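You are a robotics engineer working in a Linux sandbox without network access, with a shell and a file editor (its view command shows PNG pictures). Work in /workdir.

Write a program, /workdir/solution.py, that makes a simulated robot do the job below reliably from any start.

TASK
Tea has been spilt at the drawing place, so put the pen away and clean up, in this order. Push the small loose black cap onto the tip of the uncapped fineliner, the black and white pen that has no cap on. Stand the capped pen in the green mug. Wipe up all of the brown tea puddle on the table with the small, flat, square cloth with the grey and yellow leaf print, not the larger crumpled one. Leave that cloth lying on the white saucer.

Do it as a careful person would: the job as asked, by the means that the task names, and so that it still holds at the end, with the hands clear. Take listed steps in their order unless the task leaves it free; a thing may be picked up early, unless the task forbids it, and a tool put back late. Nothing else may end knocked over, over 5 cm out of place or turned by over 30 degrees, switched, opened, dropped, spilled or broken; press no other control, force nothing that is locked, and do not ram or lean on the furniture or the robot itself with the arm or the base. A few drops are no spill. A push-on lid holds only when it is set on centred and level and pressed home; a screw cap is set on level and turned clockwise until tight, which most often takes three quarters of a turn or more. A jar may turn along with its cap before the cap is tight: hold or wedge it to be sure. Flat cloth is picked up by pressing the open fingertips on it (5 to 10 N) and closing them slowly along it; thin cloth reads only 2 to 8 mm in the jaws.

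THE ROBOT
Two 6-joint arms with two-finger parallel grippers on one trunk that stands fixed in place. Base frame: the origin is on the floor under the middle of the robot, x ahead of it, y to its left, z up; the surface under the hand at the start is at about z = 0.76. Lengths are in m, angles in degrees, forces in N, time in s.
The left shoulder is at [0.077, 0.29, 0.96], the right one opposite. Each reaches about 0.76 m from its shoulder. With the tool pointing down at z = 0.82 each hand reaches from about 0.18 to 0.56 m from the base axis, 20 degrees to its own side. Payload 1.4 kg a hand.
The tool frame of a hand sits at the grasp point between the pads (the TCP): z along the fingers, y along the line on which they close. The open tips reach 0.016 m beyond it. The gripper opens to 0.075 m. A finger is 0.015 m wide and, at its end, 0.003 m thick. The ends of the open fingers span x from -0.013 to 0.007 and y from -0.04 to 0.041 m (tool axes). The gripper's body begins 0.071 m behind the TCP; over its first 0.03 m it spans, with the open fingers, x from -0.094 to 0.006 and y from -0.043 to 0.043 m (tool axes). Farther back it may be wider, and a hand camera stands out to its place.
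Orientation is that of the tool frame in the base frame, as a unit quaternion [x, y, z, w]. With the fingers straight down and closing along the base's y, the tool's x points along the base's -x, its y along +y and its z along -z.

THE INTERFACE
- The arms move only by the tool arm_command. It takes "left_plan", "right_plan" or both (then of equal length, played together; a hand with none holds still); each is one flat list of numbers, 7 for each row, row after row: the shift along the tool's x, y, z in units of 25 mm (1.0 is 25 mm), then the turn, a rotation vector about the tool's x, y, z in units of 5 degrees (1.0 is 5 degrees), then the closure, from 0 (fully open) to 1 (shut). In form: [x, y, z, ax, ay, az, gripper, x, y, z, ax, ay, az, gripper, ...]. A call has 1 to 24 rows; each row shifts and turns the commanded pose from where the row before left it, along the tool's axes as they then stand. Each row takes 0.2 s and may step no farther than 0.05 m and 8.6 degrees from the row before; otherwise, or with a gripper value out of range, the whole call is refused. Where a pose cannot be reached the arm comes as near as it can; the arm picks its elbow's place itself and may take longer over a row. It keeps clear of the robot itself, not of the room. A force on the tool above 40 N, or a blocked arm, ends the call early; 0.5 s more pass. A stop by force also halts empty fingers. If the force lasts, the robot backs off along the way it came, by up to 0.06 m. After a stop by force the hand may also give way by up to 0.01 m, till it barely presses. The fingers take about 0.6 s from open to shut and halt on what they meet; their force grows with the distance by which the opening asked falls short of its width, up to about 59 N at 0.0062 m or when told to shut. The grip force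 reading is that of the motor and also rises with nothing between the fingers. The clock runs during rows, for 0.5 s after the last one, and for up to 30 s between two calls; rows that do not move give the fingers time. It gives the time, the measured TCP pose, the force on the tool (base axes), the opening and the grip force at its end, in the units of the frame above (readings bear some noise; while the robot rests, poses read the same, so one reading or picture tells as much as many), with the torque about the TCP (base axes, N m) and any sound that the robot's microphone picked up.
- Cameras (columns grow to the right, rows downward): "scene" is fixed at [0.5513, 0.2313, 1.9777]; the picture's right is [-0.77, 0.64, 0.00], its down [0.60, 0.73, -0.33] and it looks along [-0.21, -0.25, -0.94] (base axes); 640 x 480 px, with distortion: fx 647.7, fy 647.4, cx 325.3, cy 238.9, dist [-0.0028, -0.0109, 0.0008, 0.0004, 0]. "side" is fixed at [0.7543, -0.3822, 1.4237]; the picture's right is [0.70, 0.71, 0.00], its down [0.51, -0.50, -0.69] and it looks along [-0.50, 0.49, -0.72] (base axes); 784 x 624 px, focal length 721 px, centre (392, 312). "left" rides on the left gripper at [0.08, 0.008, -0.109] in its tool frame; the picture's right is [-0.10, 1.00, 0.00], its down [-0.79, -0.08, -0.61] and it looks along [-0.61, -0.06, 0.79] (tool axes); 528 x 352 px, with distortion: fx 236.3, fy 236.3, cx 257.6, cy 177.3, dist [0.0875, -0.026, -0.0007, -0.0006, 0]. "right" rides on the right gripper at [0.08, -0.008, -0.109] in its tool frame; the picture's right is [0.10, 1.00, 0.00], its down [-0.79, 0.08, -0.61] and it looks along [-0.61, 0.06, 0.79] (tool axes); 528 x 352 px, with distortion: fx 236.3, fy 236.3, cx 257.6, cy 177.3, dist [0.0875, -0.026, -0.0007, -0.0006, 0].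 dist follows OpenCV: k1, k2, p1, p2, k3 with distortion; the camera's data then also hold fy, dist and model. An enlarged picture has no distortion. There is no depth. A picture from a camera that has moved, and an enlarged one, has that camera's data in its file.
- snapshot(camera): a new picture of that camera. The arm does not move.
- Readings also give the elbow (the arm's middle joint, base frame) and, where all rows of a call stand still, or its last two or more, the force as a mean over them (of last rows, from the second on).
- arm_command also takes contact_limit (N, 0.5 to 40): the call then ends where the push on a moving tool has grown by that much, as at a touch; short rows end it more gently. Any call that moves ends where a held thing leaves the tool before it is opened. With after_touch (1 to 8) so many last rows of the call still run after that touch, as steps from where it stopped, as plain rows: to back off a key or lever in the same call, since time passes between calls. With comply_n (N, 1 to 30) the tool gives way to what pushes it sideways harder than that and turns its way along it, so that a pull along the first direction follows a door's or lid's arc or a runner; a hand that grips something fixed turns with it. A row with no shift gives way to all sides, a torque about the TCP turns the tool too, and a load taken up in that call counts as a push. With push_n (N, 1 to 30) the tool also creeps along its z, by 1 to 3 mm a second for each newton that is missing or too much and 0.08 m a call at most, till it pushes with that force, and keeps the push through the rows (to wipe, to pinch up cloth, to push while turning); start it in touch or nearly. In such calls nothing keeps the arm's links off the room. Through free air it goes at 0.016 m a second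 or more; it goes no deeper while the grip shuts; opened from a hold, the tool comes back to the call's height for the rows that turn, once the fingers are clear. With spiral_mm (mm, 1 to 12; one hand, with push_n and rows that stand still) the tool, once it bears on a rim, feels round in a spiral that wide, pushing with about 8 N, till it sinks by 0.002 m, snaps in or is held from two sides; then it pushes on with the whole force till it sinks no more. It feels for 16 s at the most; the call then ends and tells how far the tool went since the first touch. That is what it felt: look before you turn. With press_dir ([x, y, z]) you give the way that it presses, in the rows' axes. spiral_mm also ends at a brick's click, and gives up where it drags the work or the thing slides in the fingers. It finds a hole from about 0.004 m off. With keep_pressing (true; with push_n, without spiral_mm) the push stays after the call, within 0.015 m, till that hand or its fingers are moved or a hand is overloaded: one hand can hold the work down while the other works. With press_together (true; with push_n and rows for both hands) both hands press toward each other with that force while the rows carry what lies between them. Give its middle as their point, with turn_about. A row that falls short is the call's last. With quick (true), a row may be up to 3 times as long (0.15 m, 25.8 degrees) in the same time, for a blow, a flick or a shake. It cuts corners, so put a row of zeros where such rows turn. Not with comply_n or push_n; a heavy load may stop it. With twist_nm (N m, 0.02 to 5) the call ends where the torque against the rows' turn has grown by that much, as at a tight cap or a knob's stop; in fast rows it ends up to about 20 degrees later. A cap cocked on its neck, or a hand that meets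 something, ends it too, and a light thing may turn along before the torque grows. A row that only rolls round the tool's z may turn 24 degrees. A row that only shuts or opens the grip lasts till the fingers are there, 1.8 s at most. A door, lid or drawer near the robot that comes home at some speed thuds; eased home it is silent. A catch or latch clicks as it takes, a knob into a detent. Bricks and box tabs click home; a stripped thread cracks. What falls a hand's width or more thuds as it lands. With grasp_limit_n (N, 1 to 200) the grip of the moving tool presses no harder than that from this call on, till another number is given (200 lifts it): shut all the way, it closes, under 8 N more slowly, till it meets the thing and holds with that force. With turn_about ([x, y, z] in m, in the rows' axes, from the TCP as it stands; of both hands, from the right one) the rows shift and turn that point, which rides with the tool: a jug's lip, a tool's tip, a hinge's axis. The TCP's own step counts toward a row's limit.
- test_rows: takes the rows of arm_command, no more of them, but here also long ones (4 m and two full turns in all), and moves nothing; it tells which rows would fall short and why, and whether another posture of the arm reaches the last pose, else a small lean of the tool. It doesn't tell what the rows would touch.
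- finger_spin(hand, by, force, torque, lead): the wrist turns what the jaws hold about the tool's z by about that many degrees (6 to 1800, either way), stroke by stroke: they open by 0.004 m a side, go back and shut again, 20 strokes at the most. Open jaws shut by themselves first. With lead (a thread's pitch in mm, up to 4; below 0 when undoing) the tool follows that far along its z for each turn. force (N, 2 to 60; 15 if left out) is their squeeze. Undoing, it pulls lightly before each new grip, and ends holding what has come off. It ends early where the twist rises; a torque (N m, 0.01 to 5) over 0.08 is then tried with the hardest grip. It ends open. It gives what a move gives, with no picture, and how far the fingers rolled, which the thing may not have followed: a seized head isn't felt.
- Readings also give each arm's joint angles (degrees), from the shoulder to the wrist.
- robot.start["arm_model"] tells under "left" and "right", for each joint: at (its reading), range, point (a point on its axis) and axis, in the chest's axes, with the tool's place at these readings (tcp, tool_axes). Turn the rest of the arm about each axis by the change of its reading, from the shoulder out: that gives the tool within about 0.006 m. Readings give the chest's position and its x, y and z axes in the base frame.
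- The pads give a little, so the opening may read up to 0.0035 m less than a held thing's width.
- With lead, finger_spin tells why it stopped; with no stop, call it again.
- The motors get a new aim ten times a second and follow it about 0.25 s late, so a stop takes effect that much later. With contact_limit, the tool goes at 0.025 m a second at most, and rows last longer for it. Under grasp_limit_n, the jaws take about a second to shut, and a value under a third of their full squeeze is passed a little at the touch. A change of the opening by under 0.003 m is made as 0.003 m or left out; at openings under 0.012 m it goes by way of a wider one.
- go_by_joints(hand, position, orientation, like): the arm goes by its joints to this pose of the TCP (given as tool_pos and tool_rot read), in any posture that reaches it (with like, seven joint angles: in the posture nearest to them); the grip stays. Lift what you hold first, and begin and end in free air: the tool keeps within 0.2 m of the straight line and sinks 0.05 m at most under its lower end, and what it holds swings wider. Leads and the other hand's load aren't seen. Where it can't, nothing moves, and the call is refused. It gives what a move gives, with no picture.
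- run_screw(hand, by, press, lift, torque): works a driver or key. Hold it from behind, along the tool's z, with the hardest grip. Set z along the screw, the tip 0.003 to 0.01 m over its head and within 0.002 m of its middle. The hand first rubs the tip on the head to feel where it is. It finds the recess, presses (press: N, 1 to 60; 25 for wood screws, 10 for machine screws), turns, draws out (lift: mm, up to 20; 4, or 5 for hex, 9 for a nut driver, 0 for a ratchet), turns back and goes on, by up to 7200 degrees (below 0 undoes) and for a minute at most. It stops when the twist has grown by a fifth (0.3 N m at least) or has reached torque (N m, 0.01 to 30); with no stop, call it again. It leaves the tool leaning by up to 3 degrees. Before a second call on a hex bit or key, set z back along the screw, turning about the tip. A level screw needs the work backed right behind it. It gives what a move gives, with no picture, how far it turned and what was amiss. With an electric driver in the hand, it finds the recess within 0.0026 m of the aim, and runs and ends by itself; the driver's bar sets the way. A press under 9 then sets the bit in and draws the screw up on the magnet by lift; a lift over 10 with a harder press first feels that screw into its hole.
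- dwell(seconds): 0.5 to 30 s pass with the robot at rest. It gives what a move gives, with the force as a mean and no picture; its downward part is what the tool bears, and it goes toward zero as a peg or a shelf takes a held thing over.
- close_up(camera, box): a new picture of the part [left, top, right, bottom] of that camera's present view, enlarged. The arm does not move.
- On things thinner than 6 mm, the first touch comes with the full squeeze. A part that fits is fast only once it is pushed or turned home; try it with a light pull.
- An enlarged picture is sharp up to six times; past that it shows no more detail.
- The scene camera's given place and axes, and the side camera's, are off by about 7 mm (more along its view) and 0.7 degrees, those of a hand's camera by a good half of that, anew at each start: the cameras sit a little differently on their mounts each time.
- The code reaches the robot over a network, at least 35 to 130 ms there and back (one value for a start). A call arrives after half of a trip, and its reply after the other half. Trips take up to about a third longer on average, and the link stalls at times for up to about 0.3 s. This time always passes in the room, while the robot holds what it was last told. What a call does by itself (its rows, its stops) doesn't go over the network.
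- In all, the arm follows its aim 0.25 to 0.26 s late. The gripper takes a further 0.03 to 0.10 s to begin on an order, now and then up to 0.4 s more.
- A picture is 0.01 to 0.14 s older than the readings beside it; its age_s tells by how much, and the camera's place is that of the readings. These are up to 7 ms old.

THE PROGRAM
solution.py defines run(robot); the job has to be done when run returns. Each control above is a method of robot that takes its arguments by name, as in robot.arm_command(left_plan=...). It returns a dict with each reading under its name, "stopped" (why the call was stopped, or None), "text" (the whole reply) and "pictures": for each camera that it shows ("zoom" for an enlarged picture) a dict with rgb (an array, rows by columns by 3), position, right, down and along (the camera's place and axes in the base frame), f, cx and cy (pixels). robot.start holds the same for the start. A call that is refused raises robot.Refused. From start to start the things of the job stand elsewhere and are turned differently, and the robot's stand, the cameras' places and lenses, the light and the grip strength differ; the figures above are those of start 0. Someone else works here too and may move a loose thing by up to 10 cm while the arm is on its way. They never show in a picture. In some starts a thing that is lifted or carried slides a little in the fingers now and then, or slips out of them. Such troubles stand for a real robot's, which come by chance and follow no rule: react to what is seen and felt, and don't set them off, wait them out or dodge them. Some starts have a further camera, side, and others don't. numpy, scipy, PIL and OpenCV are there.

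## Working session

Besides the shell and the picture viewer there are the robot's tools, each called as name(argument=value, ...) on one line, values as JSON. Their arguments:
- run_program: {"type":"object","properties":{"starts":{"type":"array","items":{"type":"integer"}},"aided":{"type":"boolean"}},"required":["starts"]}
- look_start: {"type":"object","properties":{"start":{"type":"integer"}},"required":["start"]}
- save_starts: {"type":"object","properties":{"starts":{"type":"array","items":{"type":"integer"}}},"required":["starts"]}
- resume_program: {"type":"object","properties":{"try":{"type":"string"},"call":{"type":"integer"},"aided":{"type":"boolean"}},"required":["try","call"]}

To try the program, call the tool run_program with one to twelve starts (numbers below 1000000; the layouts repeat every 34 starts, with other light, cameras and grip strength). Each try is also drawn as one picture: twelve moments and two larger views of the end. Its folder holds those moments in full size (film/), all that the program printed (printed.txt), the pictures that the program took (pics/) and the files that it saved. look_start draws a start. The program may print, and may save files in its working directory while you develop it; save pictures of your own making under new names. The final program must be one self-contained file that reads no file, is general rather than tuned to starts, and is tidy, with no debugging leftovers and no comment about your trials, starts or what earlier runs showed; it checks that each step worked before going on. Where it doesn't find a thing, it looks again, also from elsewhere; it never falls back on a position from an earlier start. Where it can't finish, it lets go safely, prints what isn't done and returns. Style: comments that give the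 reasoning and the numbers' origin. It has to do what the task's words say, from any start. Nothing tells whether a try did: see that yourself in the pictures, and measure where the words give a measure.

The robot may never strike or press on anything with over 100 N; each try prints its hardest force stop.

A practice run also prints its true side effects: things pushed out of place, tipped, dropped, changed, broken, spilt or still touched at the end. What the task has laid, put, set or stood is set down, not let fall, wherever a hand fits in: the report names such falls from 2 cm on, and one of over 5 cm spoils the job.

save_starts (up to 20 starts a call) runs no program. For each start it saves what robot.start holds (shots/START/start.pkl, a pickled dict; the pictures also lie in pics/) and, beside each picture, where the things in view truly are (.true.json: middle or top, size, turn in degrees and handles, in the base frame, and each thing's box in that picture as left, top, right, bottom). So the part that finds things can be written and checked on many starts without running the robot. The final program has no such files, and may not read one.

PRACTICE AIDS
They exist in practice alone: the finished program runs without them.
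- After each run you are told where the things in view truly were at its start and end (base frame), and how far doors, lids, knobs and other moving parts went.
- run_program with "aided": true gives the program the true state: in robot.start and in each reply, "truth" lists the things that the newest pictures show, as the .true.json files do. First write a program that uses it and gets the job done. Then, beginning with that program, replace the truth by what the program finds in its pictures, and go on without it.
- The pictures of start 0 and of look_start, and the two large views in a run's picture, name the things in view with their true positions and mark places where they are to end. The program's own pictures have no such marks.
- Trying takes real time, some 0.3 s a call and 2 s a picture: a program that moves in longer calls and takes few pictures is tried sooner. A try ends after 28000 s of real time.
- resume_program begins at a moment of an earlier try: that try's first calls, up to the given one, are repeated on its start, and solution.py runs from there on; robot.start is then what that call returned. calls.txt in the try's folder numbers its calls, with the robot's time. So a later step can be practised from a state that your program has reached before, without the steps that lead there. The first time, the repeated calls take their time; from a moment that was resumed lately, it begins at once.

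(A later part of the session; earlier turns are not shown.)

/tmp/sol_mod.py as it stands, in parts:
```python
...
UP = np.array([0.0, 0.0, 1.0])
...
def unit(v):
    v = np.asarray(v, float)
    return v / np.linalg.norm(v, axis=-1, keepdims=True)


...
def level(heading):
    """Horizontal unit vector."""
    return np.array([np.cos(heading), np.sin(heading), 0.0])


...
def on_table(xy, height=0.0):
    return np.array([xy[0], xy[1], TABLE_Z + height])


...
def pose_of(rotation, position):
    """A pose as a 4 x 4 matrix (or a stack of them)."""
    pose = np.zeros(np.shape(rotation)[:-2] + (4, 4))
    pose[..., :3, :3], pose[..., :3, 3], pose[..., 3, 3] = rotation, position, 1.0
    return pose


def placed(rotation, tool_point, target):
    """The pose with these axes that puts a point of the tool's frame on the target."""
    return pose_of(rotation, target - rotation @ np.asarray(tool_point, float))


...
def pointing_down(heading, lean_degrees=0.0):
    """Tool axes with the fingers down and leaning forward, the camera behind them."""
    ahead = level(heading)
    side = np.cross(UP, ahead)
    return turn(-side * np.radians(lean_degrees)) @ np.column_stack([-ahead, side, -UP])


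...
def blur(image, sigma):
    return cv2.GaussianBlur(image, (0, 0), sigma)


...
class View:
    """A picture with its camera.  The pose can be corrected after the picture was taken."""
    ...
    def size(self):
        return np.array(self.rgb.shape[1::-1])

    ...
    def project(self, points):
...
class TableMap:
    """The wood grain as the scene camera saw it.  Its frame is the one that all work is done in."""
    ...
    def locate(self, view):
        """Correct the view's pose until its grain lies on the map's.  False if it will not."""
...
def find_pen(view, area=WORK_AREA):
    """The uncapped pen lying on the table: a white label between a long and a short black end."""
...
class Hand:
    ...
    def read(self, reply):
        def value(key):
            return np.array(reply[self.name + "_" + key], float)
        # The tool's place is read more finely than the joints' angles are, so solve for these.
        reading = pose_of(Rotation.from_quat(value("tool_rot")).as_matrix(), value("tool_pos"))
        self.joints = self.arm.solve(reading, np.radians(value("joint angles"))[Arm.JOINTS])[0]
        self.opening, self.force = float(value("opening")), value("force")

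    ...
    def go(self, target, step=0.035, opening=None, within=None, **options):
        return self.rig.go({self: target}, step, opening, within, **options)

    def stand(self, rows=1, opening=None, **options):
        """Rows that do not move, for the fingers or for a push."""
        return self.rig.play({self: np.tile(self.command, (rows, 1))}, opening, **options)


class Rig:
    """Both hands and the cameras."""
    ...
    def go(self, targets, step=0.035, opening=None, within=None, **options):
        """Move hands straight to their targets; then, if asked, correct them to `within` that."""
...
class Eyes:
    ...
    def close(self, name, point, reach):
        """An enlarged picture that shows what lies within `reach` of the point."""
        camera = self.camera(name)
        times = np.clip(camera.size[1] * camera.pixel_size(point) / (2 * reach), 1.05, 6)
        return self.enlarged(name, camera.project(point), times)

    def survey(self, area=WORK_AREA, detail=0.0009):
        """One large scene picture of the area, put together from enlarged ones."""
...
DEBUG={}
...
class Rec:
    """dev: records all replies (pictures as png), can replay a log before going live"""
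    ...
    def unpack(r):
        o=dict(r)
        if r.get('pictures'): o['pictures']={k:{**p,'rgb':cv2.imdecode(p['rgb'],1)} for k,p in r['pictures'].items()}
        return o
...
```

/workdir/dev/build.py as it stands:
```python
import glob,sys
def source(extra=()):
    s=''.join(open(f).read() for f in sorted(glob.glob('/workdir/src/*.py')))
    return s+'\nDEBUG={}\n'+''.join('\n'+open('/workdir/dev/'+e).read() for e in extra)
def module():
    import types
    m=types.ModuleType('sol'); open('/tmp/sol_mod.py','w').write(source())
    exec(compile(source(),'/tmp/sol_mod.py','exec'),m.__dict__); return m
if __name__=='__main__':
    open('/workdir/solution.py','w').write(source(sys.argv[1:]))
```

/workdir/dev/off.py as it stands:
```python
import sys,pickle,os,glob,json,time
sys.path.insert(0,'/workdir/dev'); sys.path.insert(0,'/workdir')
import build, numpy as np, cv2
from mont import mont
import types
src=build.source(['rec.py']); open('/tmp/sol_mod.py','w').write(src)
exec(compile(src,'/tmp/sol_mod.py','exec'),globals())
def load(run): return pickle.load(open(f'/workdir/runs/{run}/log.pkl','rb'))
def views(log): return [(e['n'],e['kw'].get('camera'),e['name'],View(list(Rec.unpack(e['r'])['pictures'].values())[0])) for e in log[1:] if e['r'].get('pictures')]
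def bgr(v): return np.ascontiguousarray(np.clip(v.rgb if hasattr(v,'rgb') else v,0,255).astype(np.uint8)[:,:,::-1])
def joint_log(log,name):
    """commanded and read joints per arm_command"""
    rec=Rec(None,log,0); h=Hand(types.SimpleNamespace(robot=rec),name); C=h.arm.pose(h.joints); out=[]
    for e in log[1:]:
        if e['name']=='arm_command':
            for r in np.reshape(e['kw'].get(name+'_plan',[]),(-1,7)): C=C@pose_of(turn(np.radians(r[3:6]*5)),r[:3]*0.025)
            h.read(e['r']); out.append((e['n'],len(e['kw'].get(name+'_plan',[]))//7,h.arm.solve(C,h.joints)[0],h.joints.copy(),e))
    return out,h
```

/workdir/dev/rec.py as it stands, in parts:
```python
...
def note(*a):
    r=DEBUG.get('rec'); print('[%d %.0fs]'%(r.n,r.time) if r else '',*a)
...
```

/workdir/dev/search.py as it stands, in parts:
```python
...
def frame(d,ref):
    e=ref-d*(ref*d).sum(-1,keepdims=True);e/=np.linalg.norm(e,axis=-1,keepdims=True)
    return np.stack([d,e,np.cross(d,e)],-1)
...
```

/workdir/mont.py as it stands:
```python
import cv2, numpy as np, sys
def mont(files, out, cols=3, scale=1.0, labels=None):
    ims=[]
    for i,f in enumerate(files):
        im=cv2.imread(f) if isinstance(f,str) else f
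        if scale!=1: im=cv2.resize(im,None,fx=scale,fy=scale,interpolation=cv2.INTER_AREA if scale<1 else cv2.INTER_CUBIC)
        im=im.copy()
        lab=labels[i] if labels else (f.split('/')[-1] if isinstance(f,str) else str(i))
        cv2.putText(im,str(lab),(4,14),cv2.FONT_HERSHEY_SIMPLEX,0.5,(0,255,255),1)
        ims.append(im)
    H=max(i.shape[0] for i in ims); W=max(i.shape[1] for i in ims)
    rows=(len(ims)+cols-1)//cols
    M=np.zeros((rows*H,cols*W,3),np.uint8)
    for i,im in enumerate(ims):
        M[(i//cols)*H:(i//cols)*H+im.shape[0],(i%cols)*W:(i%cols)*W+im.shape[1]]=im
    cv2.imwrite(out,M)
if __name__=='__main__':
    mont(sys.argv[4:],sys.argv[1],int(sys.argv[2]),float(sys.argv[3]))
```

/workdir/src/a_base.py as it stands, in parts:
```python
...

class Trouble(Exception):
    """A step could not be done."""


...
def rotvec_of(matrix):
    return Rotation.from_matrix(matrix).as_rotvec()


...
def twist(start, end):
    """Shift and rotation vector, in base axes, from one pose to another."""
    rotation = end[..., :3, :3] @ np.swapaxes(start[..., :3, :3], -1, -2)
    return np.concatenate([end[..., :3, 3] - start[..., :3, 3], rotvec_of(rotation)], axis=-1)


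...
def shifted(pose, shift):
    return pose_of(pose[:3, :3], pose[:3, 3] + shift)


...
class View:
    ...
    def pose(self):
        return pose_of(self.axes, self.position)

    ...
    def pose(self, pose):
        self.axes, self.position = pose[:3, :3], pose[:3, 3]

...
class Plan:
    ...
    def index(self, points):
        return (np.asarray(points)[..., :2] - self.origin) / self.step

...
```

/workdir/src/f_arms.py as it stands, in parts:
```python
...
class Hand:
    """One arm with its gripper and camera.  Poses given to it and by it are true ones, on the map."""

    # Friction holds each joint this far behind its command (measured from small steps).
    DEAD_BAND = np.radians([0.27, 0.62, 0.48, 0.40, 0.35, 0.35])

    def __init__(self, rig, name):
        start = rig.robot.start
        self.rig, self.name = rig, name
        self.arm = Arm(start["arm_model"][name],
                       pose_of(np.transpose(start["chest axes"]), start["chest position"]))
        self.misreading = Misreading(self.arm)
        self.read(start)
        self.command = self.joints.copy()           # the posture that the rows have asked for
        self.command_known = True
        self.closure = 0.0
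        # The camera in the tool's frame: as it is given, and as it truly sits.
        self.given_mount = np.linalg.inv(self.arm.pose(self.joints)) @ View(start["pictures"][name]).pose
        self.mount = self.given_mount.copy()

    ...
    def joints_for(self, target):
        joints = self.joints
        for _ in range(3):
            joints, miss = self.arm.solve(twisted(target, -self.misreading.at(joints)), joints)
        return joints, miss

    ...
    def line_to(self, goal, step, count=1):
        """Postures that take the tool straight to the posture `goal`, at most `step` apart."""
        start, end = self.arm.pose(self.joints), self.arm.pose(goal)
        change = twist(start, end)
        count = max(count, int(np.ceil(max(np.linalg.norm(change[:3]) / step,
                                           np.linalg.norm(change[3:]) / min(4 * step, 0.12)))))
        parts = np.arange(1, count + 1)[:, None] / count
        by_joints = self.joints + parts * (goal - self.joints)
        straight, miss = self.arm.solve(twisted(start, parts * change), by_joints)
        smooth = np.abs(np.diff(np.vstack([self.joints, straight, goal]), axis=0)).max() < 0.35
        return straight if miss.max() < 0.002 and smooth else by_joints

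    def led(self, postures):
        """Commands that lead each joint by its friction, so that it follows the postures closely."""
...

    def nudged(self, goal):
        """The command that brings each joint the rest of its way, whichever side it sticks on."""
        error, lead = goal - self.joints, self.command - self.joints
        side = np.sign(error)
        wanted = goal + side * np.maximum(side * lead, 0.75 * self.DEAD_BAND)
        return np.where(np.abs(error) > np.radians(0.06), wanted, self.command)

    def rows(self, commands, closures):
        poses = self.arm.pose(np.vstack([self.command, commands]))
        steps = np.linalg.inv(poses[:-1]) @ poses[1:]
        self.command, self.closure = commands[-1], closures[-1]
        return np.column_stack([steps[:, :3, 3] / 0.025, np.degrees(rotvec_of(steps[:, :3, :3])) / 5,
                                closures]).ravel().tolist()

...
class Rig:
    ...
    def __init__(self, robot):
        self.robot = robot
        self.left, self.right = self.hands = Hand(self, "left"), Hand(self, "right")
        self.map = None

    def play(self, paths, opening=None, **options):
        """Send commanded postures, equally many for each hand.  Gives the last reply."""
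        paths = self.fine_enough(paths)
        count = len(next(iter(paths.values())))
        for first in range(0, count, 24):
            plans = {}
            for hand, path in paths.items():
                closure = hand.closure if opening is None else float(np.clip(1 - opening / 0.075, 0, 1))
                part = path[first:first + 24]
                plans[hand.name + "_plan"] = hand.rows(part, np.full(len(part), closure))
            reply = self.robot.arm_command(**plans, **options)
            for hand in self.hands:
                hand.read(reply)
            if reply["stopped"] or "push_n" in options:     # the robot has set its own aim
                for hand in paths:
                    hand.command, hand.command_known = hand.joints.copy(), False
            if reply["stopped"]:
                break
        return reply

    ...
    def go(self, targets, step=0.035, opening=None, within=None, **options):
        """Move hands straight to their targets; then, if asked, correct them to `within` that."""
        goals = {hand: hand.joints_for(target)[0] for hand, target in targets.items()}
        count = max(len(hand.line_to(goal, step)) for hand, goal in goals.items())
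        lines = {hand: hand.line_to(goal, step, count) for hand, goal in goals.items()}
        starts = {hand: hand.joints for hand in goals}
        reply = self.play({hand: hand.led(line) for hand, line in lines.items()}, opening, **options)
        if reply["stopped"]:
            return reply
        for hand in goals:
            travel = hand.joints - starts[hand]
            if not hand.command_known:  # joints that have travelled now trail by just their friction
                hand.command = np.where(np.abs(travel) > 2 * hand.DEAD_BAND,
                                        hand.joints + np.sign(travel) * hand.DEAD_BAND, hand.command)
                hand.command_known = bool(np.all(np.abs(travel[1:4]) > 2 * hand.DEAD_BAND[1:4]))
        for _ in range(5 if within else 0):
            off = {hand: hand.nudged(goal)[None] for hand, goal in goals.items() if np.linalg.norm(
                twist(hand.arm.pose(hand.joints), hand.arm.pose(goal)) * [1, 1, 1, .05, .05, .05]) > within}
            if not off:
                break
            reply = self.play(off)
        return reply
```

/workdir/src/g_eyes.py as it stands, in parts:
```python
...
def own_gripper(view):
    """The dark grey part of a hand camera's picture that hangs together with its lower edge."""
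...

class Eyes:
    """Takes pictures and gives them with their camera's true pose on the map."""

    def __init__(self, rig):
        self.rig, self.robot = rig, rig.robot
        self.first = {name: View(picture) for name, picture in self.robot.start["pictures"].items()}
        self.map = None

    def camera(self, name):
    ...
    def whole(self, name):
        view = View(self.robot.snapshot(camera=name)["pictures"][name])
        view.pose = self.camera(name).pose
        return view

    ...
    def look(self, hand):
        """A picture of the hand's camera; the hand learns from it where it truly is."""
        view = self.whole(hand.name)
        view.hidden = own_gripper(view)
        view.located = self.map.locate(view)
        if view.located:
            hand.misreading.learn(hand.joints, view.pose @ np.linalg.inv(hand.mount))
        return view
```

View /workdir/v/a.png

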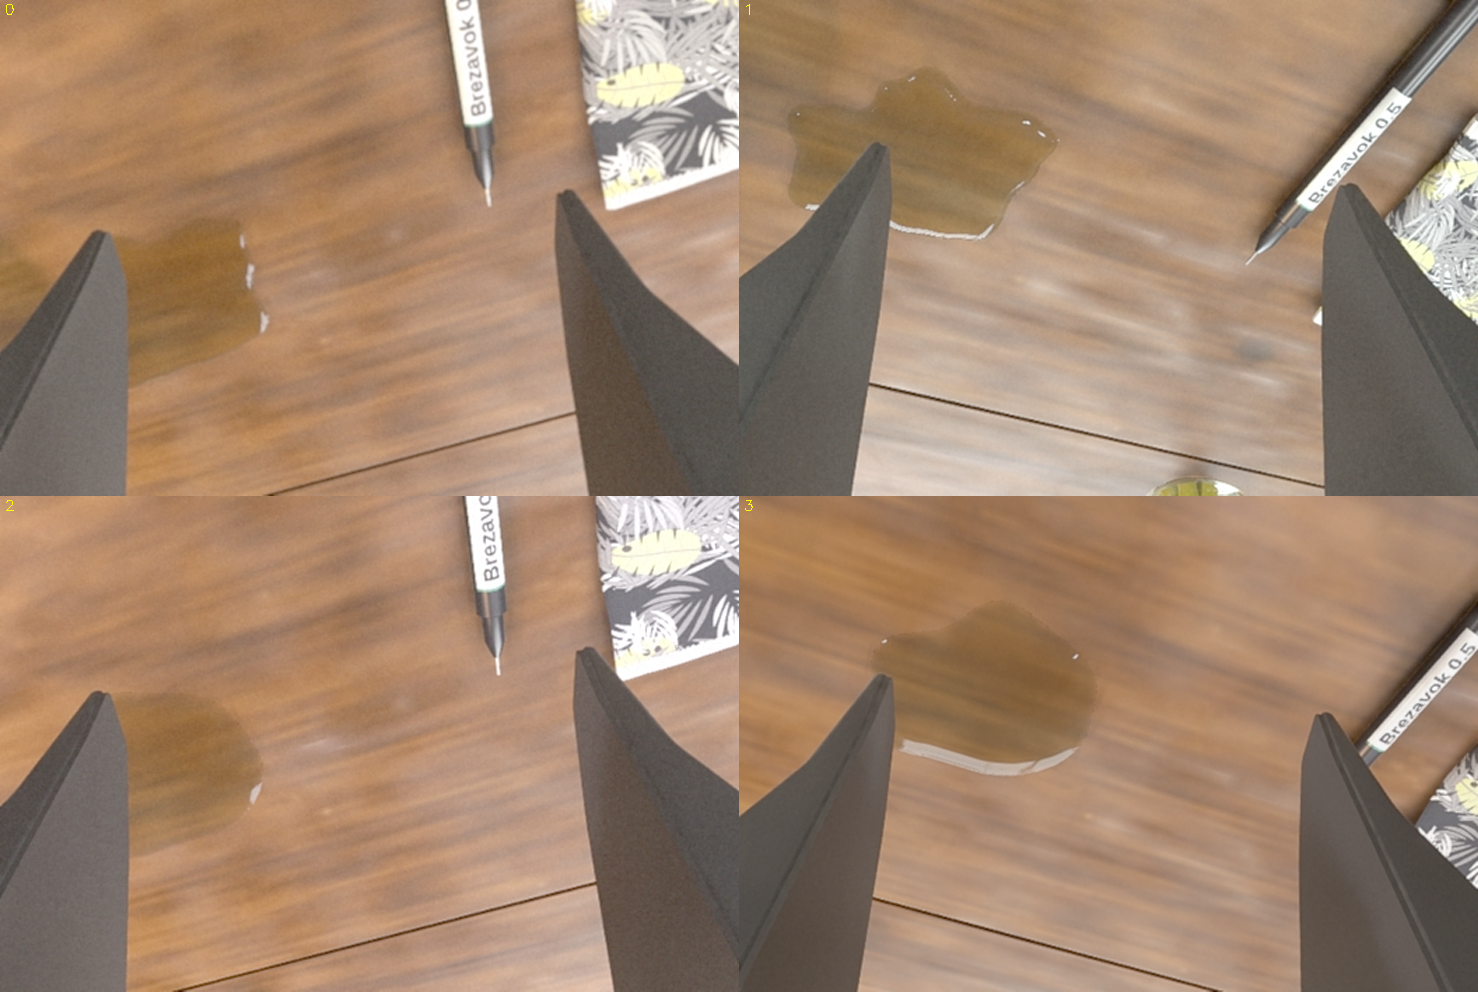

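```bash
cd /workdir && cat > dev/fing.py <<'E'
exec(open('/workdir/dev/off.py').read())
from scipy.ndimage import map_coordinates
from scipy.optimize import minimize
OUT=np.array([(-.035,0,-.013),(-.022,0,0),(-.008,0,.016),(.006,0,.016),(.006,.003,.016),(.006,.009,0),(.006,.014,-.012)])
def pts(OUT,op):
    P=[];T=[]
    for side in(-1,1):
        c=OUT*[1,side,1]+[0,side*op/2,0]
        for a,b,n in zip(c,c[1:],(8,8,8,3,14,10)):
            for t in (np.arange(n)+.5)/n: P.append(a+(b-a)*t);T.append(unit(b-a)*side)
    return np.array(P),np.array(T)
def prep(v,tool):
    v=copy.copy(v); v.pose=np.linalg.inv(tool)@v.pose
    g=blur(np.log(v.rgb[...,0].astype(np.float32)+15),0.9)
    return v,np.dstack([cv2.Sobel(g,-1,1,0),cv2.Sobel(g,-1,0,1)])/8
def score(v,G,P,T,shifts):
    d=unit(v.project(P+1e-4*T)-v.project(P)); n=np.c_[d[:,1],-d[:,0]]
    U=v.project(P-shifts[:,None])
    g=np.stack([map_coordinates(G[...,k],[U[...,1],U[...,0]],order=1) for k in(0,1)],-1)
    return np.mean(-(g*n).sum(-1)/np.sqrt((g*g).sum(-1)+0.15**2),-1)
def grid(n): return np.array(list(itertools.product(range(-n,n+1),repeat=3)),float)
def fit(v,G,OUT,op,s=None):
    P,T=pts(OUT,op)
    for step,n in ((0.0012,9),(0.0004,3),(0.00013,3))[(s is not None):]:
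        S=(0 if s is None else s)+grid(n)*step; sc=score(v,G,P,T,S); s=S[sc.argmax()]
    return s,sc.max()
def tool(r,h): return pose_of(Rotation.from_quat(r[h+'_tool_rot']).as_matrix(),r[h+'_tool_pos'])
if __name__=='__main__':
  D=[]
  for s in range(40):
    st=pickle.load(open(f'shots/{s}/start.pkl','rb'))
    for h in('left','right'): D.append(prep(View(st['pictures'][h]),tool(st,h))+(st[h+'_opening'],))
  P,T=pts(OUT,0.075); print(score(*D[1][:2],P,T,grid(9)*0.0012).min(),score(*D[1][:2],P,T,grid(9)*0.0012).max())
  for it in range(3):
    F=[fit(v,G,OUT,op) for v,G,op in D]; S=np.array([f[0] for f in F]); sc=np.array([f[1] for f in F])
    print(it,'mean',S[::2].mean(0)*1000,S[1::2].mean(0)*1000,'sd',S.std(0)*1000,'score',np.percentile(sc,[0,10,50,90]))
    def mk(x):
        O=OUT.copy(); O[:4,0]+=x[:4]; O[2:5,2]+=x[4]; O[4:,1]+=x[5:8]; O[4:,0]+=x[3]; O[:4,1]+=x[8]; return O
    def f(x):
        P,T=pts(mk(x/1000),0.075); return -np.mean([score(v,G,P,T,s[None]+x[9:]/1000)[0] for (v,G,op),s in zip(D,S)])+0.002*np.sum(x[[3,4,8]]**2)
    x=minimize(f,np.zeros(12),method='Powell',options=dict(maxfev=700,xtol=0.05)).x; OUT=mk(x/1000); print((OUT*1000).round(1).tolist(),x[9:])
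  ims=[]
  for (v,G,op),s in list(zip(D,S))[:8]:
    im=cv2.resize(bgr(v),None,fx=3,fy=3,interpolation=cv2.INTER_CUBIC)
    for u in v.project(pts(OUT,op)[0]-s-x[9:]/1000): cv2.circle(im,tuple(int(round(c*3+1)) for c in u),1,(0,255,0),-1)
    ims.append(im[380:680,430:1150])
  mont(ims,'v/a.png',2)
E
python3 dev/fing.py
```

```text
-0.5878307542938151 0.0660688838167447
0 mean [ 0.701  -2.2995 -3.409 ] [ 2.076  -5.714   3.6237] sd [6.9376 7.6173 8.7717] score [0.0569 0.0882 0.116  0.144 ]
[[-34.7, -0.4, -13.0], [-10.0, -0.4, 0.0], [0.5, -0.4, 15.3], [5.9, -0.4, 15.3], [5.9, 5.7, 15.3], [5.9, 8.1, 0.0], [5.9, 8.9, -12.0]] [-0.1838  0.1113 -0.1575]
1 mean [ 0.78    0.6905 -0.2342] [ 1.9795 -6.0567  4.0312] sd [5.7761 7.0944 7.2593] score [0.1466 0.1695 0.2041 0.2515]
[[-31.8, -0.9, -13.0], [6.5, -0.9, 0.0], [3.1, -0.9, 15.0], [5.8, -0.9, 15.0], [5.8, 7.2, 15.0], [5.8, 8.0, 0.0], [5.8, 8.7, -12.0]] [ 0.2764 -0.0209  0.3496]
2 mean [-0.0395  1.03    3.623 ] [ 1.1605 -6.7837  4.8805] sd [3.5699 6.7507 5.5622] score [0.1732 0.2406 0.2805 0.3137]
[[-31.5, -1.1, -13.0], [7.4, -1.1, 0.0], [3.4, -1.1, 14.6], [5.7, -1.1, 14.6], [5.7, 7.5, 14.6], [5.7, 8.1, 0.0], [5.7, 8.8, -12.0]] [ 0.0893 -0.0071 -0.1097]
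```

```bash
cd /workdir && sed -i 's/return np.mean(-(g\*n)/return np.mean((g*n)/' dev/fing.py && python3 dev/fing.py
```

```text
-0.0660688838167447 0.5878307542938151
0 mean [0.565  0.1162 9.1825] [2.1502 0.017  8.2225] sd [3.5473 2.5221 4.1063] score [0.3631 0.5043 0.5912 0.6247]
[[-28.0, -0.2, -13.0], [-20.2, -0.2, 0.0], [-5.2, -0.2, 16.3], [5.4, -0.2, 16.3], [5.4, 2.4, 16.3], [5.4, 5.2, 0.0], [5.4, 7.7, -12.0]] [-2.6076 -0.0304 -6.4988]
1 mean [-1.9665 -0.0108  2.517 ] [-1.1672  0.556   2.9102] sd [3.6374 2.3635 3.9061] score [0.5593 0.6853 0.7966 0.8367]
[[-28.1, -0.1, -13.0], [-20.0, -0.1, 0.0], [-4.2, -0.1, 16.4], [5.4, -0.1, 16.4], [5.4, 2.4, 16.4], [5.4, 5.2, 0.0], [5.4, 7.6, -12.0]] [-0.0066 -0.0049 -0.0199]
2 mean [-1.957  -0.027   2.4508] [-1.191   0.5597  2.9242] sd [3.6417 2.3701 3.9179] score [0.5577 0.6956 0.7961 0.8373]
[[-28.1, -0.1, -13.0], [-20.0, -0.1, 0.0], [-4.0, -0.1, 16.4], [5.4, -0.1, 16.4], [5.4, 2.3, 16.4], [5.4, 5.2, 0.0], [5.4, 7.6, -12.0]] [ 0.0022  0.0031 -0.0095]
```

View /workdir/v/a.png

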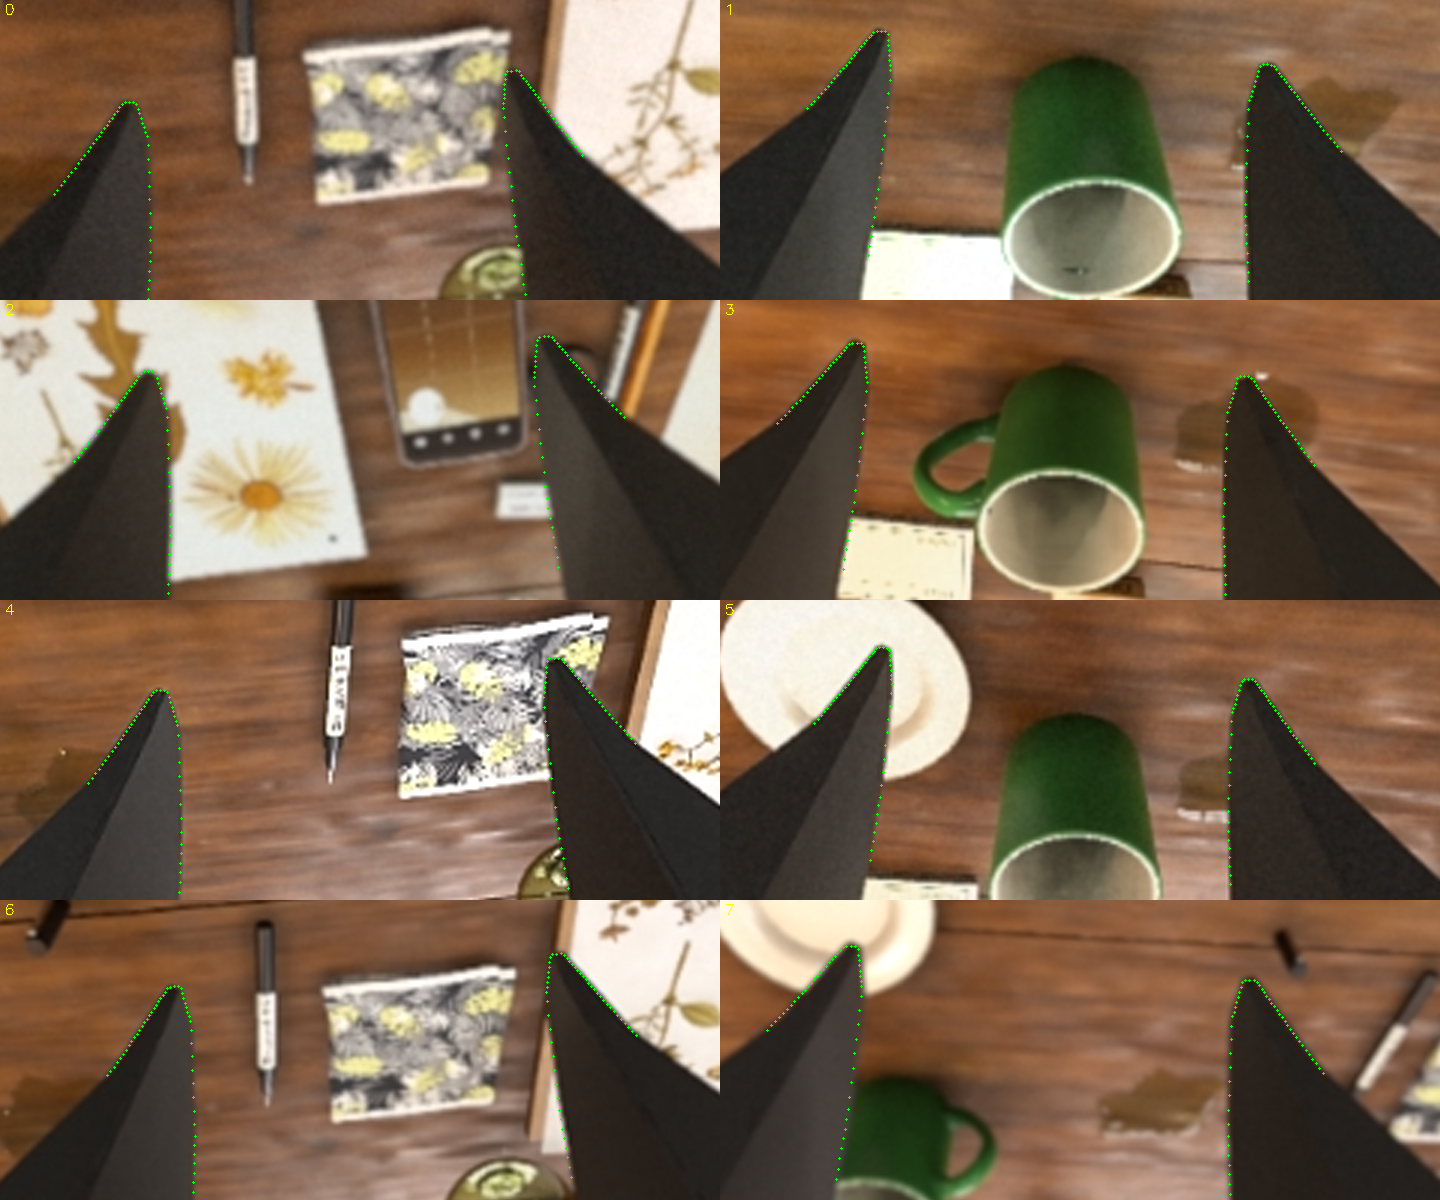

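```bash
cd /workdir && python3 - <<'E'
s=open('src/g_eyes.py').read()
s=s.replace('''class Eyes:''','''def camera_shift(view, opening):
    """How far a hand's camera sits from its given place: the shift that lays the fingers' outlines
    on edges of the picture.  The view's pose is that in the tool's frame."""
    parts = (np.arange(9)[:, None, None] + 0.5) / 9
    points, normals = [], []
    for side in (-1, 1):
        corners = (FINGER_OUTLINE + [0.0, opening / 2, 0.0]) * [1, side, 1]
        points.append((corners[:-1] + parts * np.diff(corners, axis=0)).reshape(-1, 3))
        along = unit(np.diff(view.project(corners), axis=0)) * side
        normals.append(np.tile(along[:, ::-1] * [1, -1], (len(parts), 1)))
    points, normals = np.vstack(points), np.vstack(normals)
    red = blur(np.log(view.rgb[..., 0].astype(np.float32) + 15), 0.9)
    slopes = np.gradient(red)[::-1]
    best = np.zeros(3)
    for step, count in ((0.0012, 10), (0.0004, 3), (0.00013, 3)):
        shifts = best + step * np.array(list(itertools.product(range(-count, count + 1), repeat=3)))
        pixels = np.moveaxis(view.project(points - shifts[:, None]), -1, 0)[::-1]
        slope = np.stack([map_coordinates(s, pixels, order=1) for s in slopes], axis=-1)
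        fit = np.sum(slope * normals, axis=-1) / np.sqrt(np.sum(slope ** 2, axis=-1) + 0.15 ** 2)
        best = shifts[np.argmax(fit.mean(axis=1))]
    return best


class Eyes:''')
s=s.replace('''        view = self.whole(hand.name)
        view.hidden = own_gripper(view)
''','''        view = self.whole(hand.name)
        if hand.opening > 0.07 and len(self.shifts[hand]) < 3:
            self.calibrate(hand, view)
        view.hidden = own_gripper(view)
''')
s=s.replace('''        self.map = None

    def camera(''','''        self.map = None
        self.shifts = {hand: [] for hand in rig.hands}
        for hand in rig.hands:
            self.calibrate(hand, copy.copy(self.first[hand.name]))

    def calibrate(self, hand, view):
        view.pose = hand.given_mount
        self.shifts[hand].append(camera_shift(view, hand.opening))
        hand.mount = shifted(hand.given_mount, np.median(self.shifts[hand], axis=0))
        view.pose = hand.pose @ hand.mount

    def camera(''')
open('src/g_eyes.py','w').write(s)
s=open('src/a_base.py').read()
s=s.replace("from scipy.optimize","from scipy.ndimage import map_coordinates\nfrom scipy.optimize")
s=s.replace('''

class Trouble''','''
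# A finger's outline as its own camera sees it, round the tip: tool x, y from the pad outward, tool z.
FINGER_OUTLINE = np.array([(-28, 0.6, -13), (-20, 0.6, 0), (-4, 0.6, 16), (6, 0.6, 16), (6, 3.1, 16),
                           (6, 6, 0), (6, 8.4, -12)]) / 1000


class Trouble''',1)
open('src/a_base.py','w').write(s)
s=open('src/f_arms.py').read()
s=s.replace("[0.27, 0.62, 0.48, 0.40, 0.35, 0.35]","[0.17, 0.62, 0.37, 0.25, 0.22, 0.25]")
a=s.index("    def nudged"); b=s.index("    def rows")
s=s[:a]+s[b:]
a=s.index("        starts = {hand: hand.joints for hand in goals}"); 
s=s[:a]+'''        reply = self.play({hand: hand.led(line) for hand, line in lines.items()}, opening, **options)
        if within and not reply["stopped"]:
            self.settle(goals, within)
        return reply

    def settle(self, goals, within):
        """Small steps toward the postures.  Each lands about a millimetre off, so try a few."""
        owed = {hand: 0.0 for hand in goals}
        for _ in range(6):
            steps = {}
            for hand, goal in goals.items():
                change = twist(hand.arm.pose(hand.joints), hand.arm.pose(goal))
                if np.linalg.norm(change * [1, 1, 1, 0.05, 0.05, 0.05]) > within:
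                    error = np.clip(goal - hand.joints, -0.03, 0.03)
                    lead = hand.DEAD_BAND * np.clip(error / np.radians([0.3, 0.15, 0.3, 0.4, 0.4, 0.4]), -1, 1)
                    steps[hand] = np.linspace(hand.command, goal + lead + owed[hand], 3)[1:]
                    owed[hand] = owed[hand] + 0.4 * error
            if not steps:
                break
            self.play(steps)
'''
s=s.replace('''        self.command_known = True
''','').replace('''                    hand.command, hand.command_known = hand.joints.copy(), False''','''                    hand.command = hand.joints.copy()''')
s=s.replace('''        goals = {hand: hand.joints_for(target)[0] for hand, target in targets.items()}
''','''        goals = {}
        for hand, target in targets.items():
            goals[hand], miss = hand.joints_for(target)
            if miss > 0.005:
                raise Trouble(f"the {hand.name} hand cannot reach {target[:3, 3].round(2)}")
''')
s=s.replace('''        count = max(count, int(np.ceil(max(np.linalg.norm(change[:3]) / step,
                                           np.linalg.norm(change[3:]) / min(4 * step, 0.12)))))
        parts = np.arange(1, count + 1)[:, None] / count
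''','''        count = max(count, 1 + int(np.ceil(max(np.linalg.norm(change[:3]) / step,
                                               np.linalg.norm(change[3:]) / min(4 * step, 0.12)))))
        steps = np.minimum(np.minimum(np.arange(count) + 0.6, np.arange(count)[::-1] + 0.3), 1)
        parts = np.cumsum(steps)[:, None] / steps.sum()     # short first and last rows: less swaying
''')
open('src/f_arms.py','w').write(s)
E
python3 - <<'E'
exec(open('/workdir/dev/off.py').read())
def tool(r,h): return pose_of(Rotation.from_quat(r[h+'_tool_rot']).as_matrix(),r[h+'_tool_pos'])
S=[];M=[]
t=time.time()
for s in range(40):
    st=pickle.load(open(f'shots/{s}/start.pkl','rb'))
    for h in('left','right'):
        v=View(st['pictures'][h]); v.pose=np.linalg.inv(tool(st,h))@v.pose; S.append(camera_shift(v,st[h+'_opening'])); M.append(np.r_[v.position,rotvec_of(v.axes)])
S=np.array(S)*1000;M=np.array(M); print(S.mean(0),S.std(0),np.abs(S).max(0),(time.time()-t)/80); print(M[::2].mean(0),M[::2].std(0),M[1::2].mean(0),M[1::2].std(0))
for run in('008_start0','008_start15'):
  log=load(run)
  for h in('left','right'):
    m=View(Rec.unpack(log[0]['r'])['pictures'][h]); m=np.linalg.inv(tool(log[0]['r'],h))@m.pose; S=[]
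    for n,c,nm,v in views(log):
        if c==h and nm=='snapshot': v.pose=m; S.append(camera_shift(v,0.075))
    print(run,h,np.mean(S,0)*1000,np.std(S,0)*1000)
E
```

```text
[ 0.361   0.2708 -0.0426] [3.7137 2.4022 4.0419] [10.67  6.53 10.81] 0.15877649784088135
[ 0.0801  0.0079 -0.1093 -0.4961 -0.5478  1.6017] [0.0003 0.0002 0.0002 0.0013 0.0013 0.0012] [ 0.0801 -0.0079 -0.109  -0.5335 -0.4835  1.4158] [0.0003 0.0002 0.0002 0.0012 0.0013 0.0011]
008_start0 left [4.2643 4.3043 1.2214] [4.0107 1.3556 6.7256]
008_start0 right [-2.7043 -2.0157 -2.3414] [0.3339 0.2799 0.9396]
008_start15 left [-4.4371  2.7643  3.6929] [0.3245 0.1371 0.9083]
008_start15 right [ 7.0071 -1.35   -6.6971] [0.0984 0.049  0.2646]
```

```bash
cd /workdir && cat > dev/x.py <<'E'
PEN='0.5 mm fineliner pen'
rad=np.radians
def park(rig):
    rig.go({rig.left:pose_of(pointing_down(np.radians(45)),[0.2,0.52,0.97]),rig.right:pose_of(pointing_down(np.radians(-45)),[0.2,-0.52,0.97])},0.04)
def mm(x): return (np.asarray(x)*1000).round(1)
def show(h,r,tag=''):
    note(tag,h.name,'p',mm(h.pose[:3,3]),'open',mm(h.opening),'F',r.get(h.name+'_mean force',r.get(h.name+'_force')),'grip',r.get(h.name+'_finger_force'),[l for l in r['text'].split('\n') if not l.startswith(('left','right','time','chest'))])
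def begin(robot):
    rig=Rig(robot); eyes=Eyes(rig); park(rig)
    big=eyes.survey(); eyes.map=TableMap(big); pen=find_pen(big)
    off=pen.middle-robot.T(PEN)['centre']; note('map offset',mm(off))
    if 'side' in eyes.first:
        v=eyes.whole('side'); ok=eyes.map.locate(v); eyes.first['side'].pose=v.pose; note('side',ok,DEBUG['locate'])
    return rig,eyes,big,pen,off
def look(eyes,h):
    p=h.pose; v=eyes.look(h); d=twist(p,h.pose)
    note(h.name,v.located,DEBUG.get('locate'),'surprise',mm(d[:3]),np.degrees(d[3:]).round(1)); return v
E
cat > dev/e5.py <<'E'
def experiment(robot):
    rig,eyes,big,pen,off=begin(robot); L,R=rig.hands
    def cloth(p,reach=0.1):
        eyes.close('side',p,reach); t=robot.T('leaf print cloth'); note('cloth',{k:t[k] for k in('centre','top_z','lies_open','own_corners')})
    c=np.array(robot.T('leaf print cloth')['centre'])+off
    A=pointing_down(rad(-10),15); tip=[0.001,0,0.016]
    L.go(pose_of(pointing_down(0),[0.3,0.25,0.95]))
    L.go(placed(A,tip,on_table(c,0.08))); look(eyes,L)
    r=L.go(placed(A,tip,on_table(c,0.012)),0.02,within=0.0015); show(L,r,'above')
    r=L.stand(10,push_n=7,press_dir=(A.T@-UP).tolist()); show(L,r,'pressed'); cloth(c)
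    plan=[]
    for k in range(1,17): plan+=[0,0,0,0,0,0,min(1,k/14)]
    r=robot.arm_command(left_plan=plan,push_n=7,press_dir=(A.T@-UP).tolist()); L.read(r); L.closure=1.; L.command=L.joints.copy(); show(L,r,'closed'); cloth(c)
    r=L.stand(3); show(L,r,'stand')
    r=L.go(placed(A,tip,on_table(c,0.04)),0.02); show(L,r,'up'); cloth(c)
    r=L.go(placed(A,tip,on_table(c,0.11)),0.02); show(L,r,'up'); cloth(c+[0,0,0.06]); look(eyes,L)
    p=np.array(robot.T(PEN)['centre'])+off+[0.054,-0.134,0]
    A=pointing_down(rad(-40),25)
    r=L.go(placed(A,tip,on_table(p,0.11)),0.03); cloth(p+[0,0,0.06])
    r=L.go(placed(A,tip,on_table(p,0.015)),0.015); show(L,r,'down'); cloth(p)
    r=L.stand(10,push_n=6,press_dir=(A.T@-UP).tolist()); show(L,r,'pressed'); cloth(p)
    r=L.go(placed(A,tip,on_table(p,0.11)),0.02); cloth(p+[0,0,0.03])
    r=L.go(placed(A,tip,on_table(p,0.004)),0.015); show(L,r,'down')
    for a in np.arange(0,7,1.0):
        r=L.go(placed(A,tip,on_table(p+0.025*level(a),-0.002)),0.01); show(L,r,'wipe')
    cloth(p)
    r=L.go(placed(A,tip,on_table(p,0.12)),0.02); cloth(p+[0,0,0.03]); eyes.close('scene',p,0.1)
E
python3 dev/build.py rec.py x.py e5.py
```

```text
(no output)
```

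run_program(starts=[0], aided=true)

```text
start 0: the program ran to its end; ended at 61 s after 41 calls; force stops 0; side effects: leaf cloth is still touched; picture: runs/010_start0/film.png
truly, at the start (base frame, m): 0.5 mm fineliner pen middle [0.416, 0.084, 0.765], turned -99.0 degrees; mug top [0.477, -0.18, 0.767], turned -2.0 degrees; leaf print cloth middle [0.442, 0.163, 0.763], its own corners [[0.397, 0.215, 0.762], [0.392, 0.205, 0.766], [0.488, 0.206, 0.766], [0.493, 0.204, 0.762]], 55% lying open; saucer middle [0.321, -0.177, 0.769], turned -165.0 degrees; mug middle [0.495, -0.181, 0.807], turned -2.0 degrees; pen cap middle [0.339, 0.0, 0.779], turned -90.0 degrees; pressed cranesbill middle [0.343, 0.276, 0.773], turned -90.0 degrees; pressed rock rose middle [0.323, 0.306, 0.773], turned -90.0 degrees; pressed flowering sprig middle [0.443, 0.288, 0.773], turned -90.0 degrees; pressed dandelion leaf middle [0.371, 0.335, 0.773], turned -90.0 degrees; magnifying glass middle [0.4, -0.429, 0.764], turned -90.0 degrees; flower press board middle [0.396, 0.331, 0.766], turned -91.0 degrees; blotting board middle [0.404, 0.338, 0.772], turned -90.0 degrees; round glass cup middle [0.557, 0.214, 0.794], turned -48.0 degrees; pressed seed head middle [0.344, 0.395, 0.773], turned -90.0 degrees; lemongrass bunch middle [0.592, 0.149, 0.875], turned -90.0 degrees
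truly, at the end (base frame, m): 0.5 mm fineliner pen middle [0.416, 0.084, 0.765], turned -99.0 degrees; mug top [0.477, -0.18, 0.767], turned -2.0 degrees; leaf print cloth middle [0.464, -0.043, 0.846], its own corners [[0.45, -0.004, 0.82], [0.438, 0.001, 0.841], [0.499, -0.031, 0.832], [0.498, -0.033, 0.824]], 20% lying open; saucer middle [0.321, -0.177, 0.769], turned -165.0 degrees; pen cap middle [0.339, 0.0, 0.779], turned -90.0 degrees; mug middle [0.495, -0.181, 0.807], turned -2.0 degrees; rubber stamp middle [0.62, -0.12, 0.799], turned -90.0 degrees; lemongrass bunch middle [0.592, 0.149, 0.875], turned -90.0 degrees; lemongrass vase middle [0.622, 0.122, 0.796], turned -90.0 degrees; round glass cup middle [0.557, 0.214, 0.794], turned -48.0 degrees; pad of herb labels middle [0.61, -0.27, 0.764], turned -90.0 degrees; rose petal middle [0.65, 0.167, 0.763], turned 80.0 degrees; magnifying glass middle [0.4, -0.429, 0.764], turned -90.0 degrees; herbarium card middle [0.765, -0.045, 0.76], its own corners [[0.676, 0.014, 0.76], [0.685, -0.116, 0.76], [0.854, -0.104, 0.76], [0.845, 0.026, 0.76]], 100% lying open; rose petal middle [0.701, 0.177, 0.764], turned 40.0 degrees; pressed flowering sprig middle [0.443, 0.288, 0.773], turned -90.0 degrees
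truly, parts that move: phone side button slides from 0 (shut) to 1 (open) mm: -0 at the start, -0 to -0 on the way, -0 at the end; ink pad lid turns from 0 (shut) to 170 (open) degrees: -0 at the start, -0 to -0 on the way, -0 at the end
0.166, 0.781], 'top_z': 0.811, 'lies_open': 0.23, 'own_corners': [[0.387, 0.199, 0.764], [0.379, 0.193, 0.784], [0.446, 0.197, 0.77], [0.448, 0.197, 0.762]]}
[19 35s] up left p [423.3 168.7 861.7] open 6.7 F [-4.4, 1.5, -3.2] grip 18.1 []
[20 35s] cloth {'centre': [0.428, 0.165, 0.85], 'top_z': 0.88, 'lies_open': 0.23, 'own_corners': [[0.39, 0.198, 0.834], [0.382, 0.192, 0.854], [0.449, 0.195, 0.838], [0.451, 0.195, 0.829]]}
[21 35s] left True (236, 379) surprise [-1.3 -0.1  1.7] [ 0.3  0.3 -0.2]
[23 39s] cloth {'centre': [0.46, -0.045, 0.845], 'top_z': 0.872, 'lies_open': 0.22, 'own_corners': [[0.445, -0.002, 0.82], [0.433, 0.001, 0.84], [0.495, -0.03, 0.835], [0.497, -0.032, 0.826]]}
[24 41s] down left p [446.3 -44.7 784.1] open 6.7 F [5.2, -4.3, 7.7] grip 17.5 []
[25 41s] cloth {'centre': [0.455, -0.046, 0.772], 'top_z': 0.797, 'lies_open': 0.25, 'own_corners': [[0.445, 0.001, 0.763], [0.436, 0.001, 0.768], [0.488, -0.03, 0.772], [0.489, -0.028, 0.762]]}
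[26 44s] pressed left p [446.2 -44.6 783.7] open 6.7 F [0.12, 0.19, 8.77] grip 17.4 []
[27 44s] cloth {'centre': [0.455, -0.046, 0.772], 'top_z': 0.797, 'lies_open': 0.25, 'own_corners': [[0.445, 0.001, 0.763], [0.436, 0.001, 0.768], [0.488, -0.03, 0.772], [0.489, -0.028, 0.762]]}
[29 46s] cloth {'centre': [0.463, -0.044, 0.839], 'top_z': 0.866, 'lies_open': 0.21, 'own_corners': [[0.45, -0.003, 0.814], [0.44, 0.002, 0.834], [0.499, -0.033, 0.826], [0.499, -0.036, 0.816]]}
[30 48s] down left p [456.7 -39.3 782.6] open 6.7 F [-1.2, 0.4, 12.7] grip 17.2 []
[31 50s] wipe left p [477.  -47.3 782.6] open 6.7 F [-8.6, 4.7, 12.6] grip 17.3 []
[32 51s] wipe left p [476.6 -45.  782.8] open 6.7 F [0.1, -5.2, 8.0] grip 17.2 []
[33 53s] wipe left p [472.  -43.8 782.8] open 6.7 F [-0.8, -0.2, 3.7] grip 17.8 []
[34 55s] wipe left p [462.  -49.6 783.1] open 6.7 F [-0.2, 3.2, 5.5] grip 17.5 []
[35 56s] wipe left p [464.9 -55.7 782.4] open 6.7 F [-3.5, 9.0, 9.9] grip 17.6 []
[36 58s] wipe left p [473.7 -61.9 782.6] open 6.7 F [-9.6, 8.9, 10.9] grip 17.8 []
[37 59s] wipe left p [479.4 -57.9 782.7] open 6.7 F [-9.8, 4.6, 11.2] grip 17.4 []
[38 59s] cloth {'centre': [0.487, -0.062, 0.771], 'top_z': 0.796, 'lies_open': 0.23, 'own_corners': [[0.47, -0.015, 0.762], [0.463, -0.018, 0.766], [0.519, -0.045, 0.77], [0.518, -0.044, 0.762]]}
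[40 61s] cloth {'centre': [0.464, -0.043, 0.846], 'top_z': 0.874, 'lies_open': 0.2, 'own_corners': [[0.45, -0.004, 0.82], [0.438, 0.001, 0.841], [0.499, -0.031, 0.832], [0.498, -0.033, 0.824]]}
```

```bash
cd /workdir && cat > dev/sheet.py <<'E'
exec(open('/workdir/dev/off.py').read())
run=sys.argv[1] if sys.argv[1]!='-' else sorted(os.listdir('/workdir/runs'))[-1]
cams=sys.argv[2].split(','); lo,hi=int(sys.argv[3]),int(sys.argv[4]); cols=int(sys.argv[5]); w=int(sys.argv[6])
V=[x for x in views(load(run)) if x[1] in cams and lo<=x[0]<=hi]
mont([cv2.resize(bgr(v),(w,int(w*v.size[1]/v.size[0])),interpolation=cv2.INTER_AREA) for n,c,nm,v in V],'/workdir/v/a.png',cols,labels=[f'{n} {c}' for n,c,nm,v in V])
E
python3 dev/sheet.py - side,left,scene 7 999 4 420
```

```text
(no output)
```

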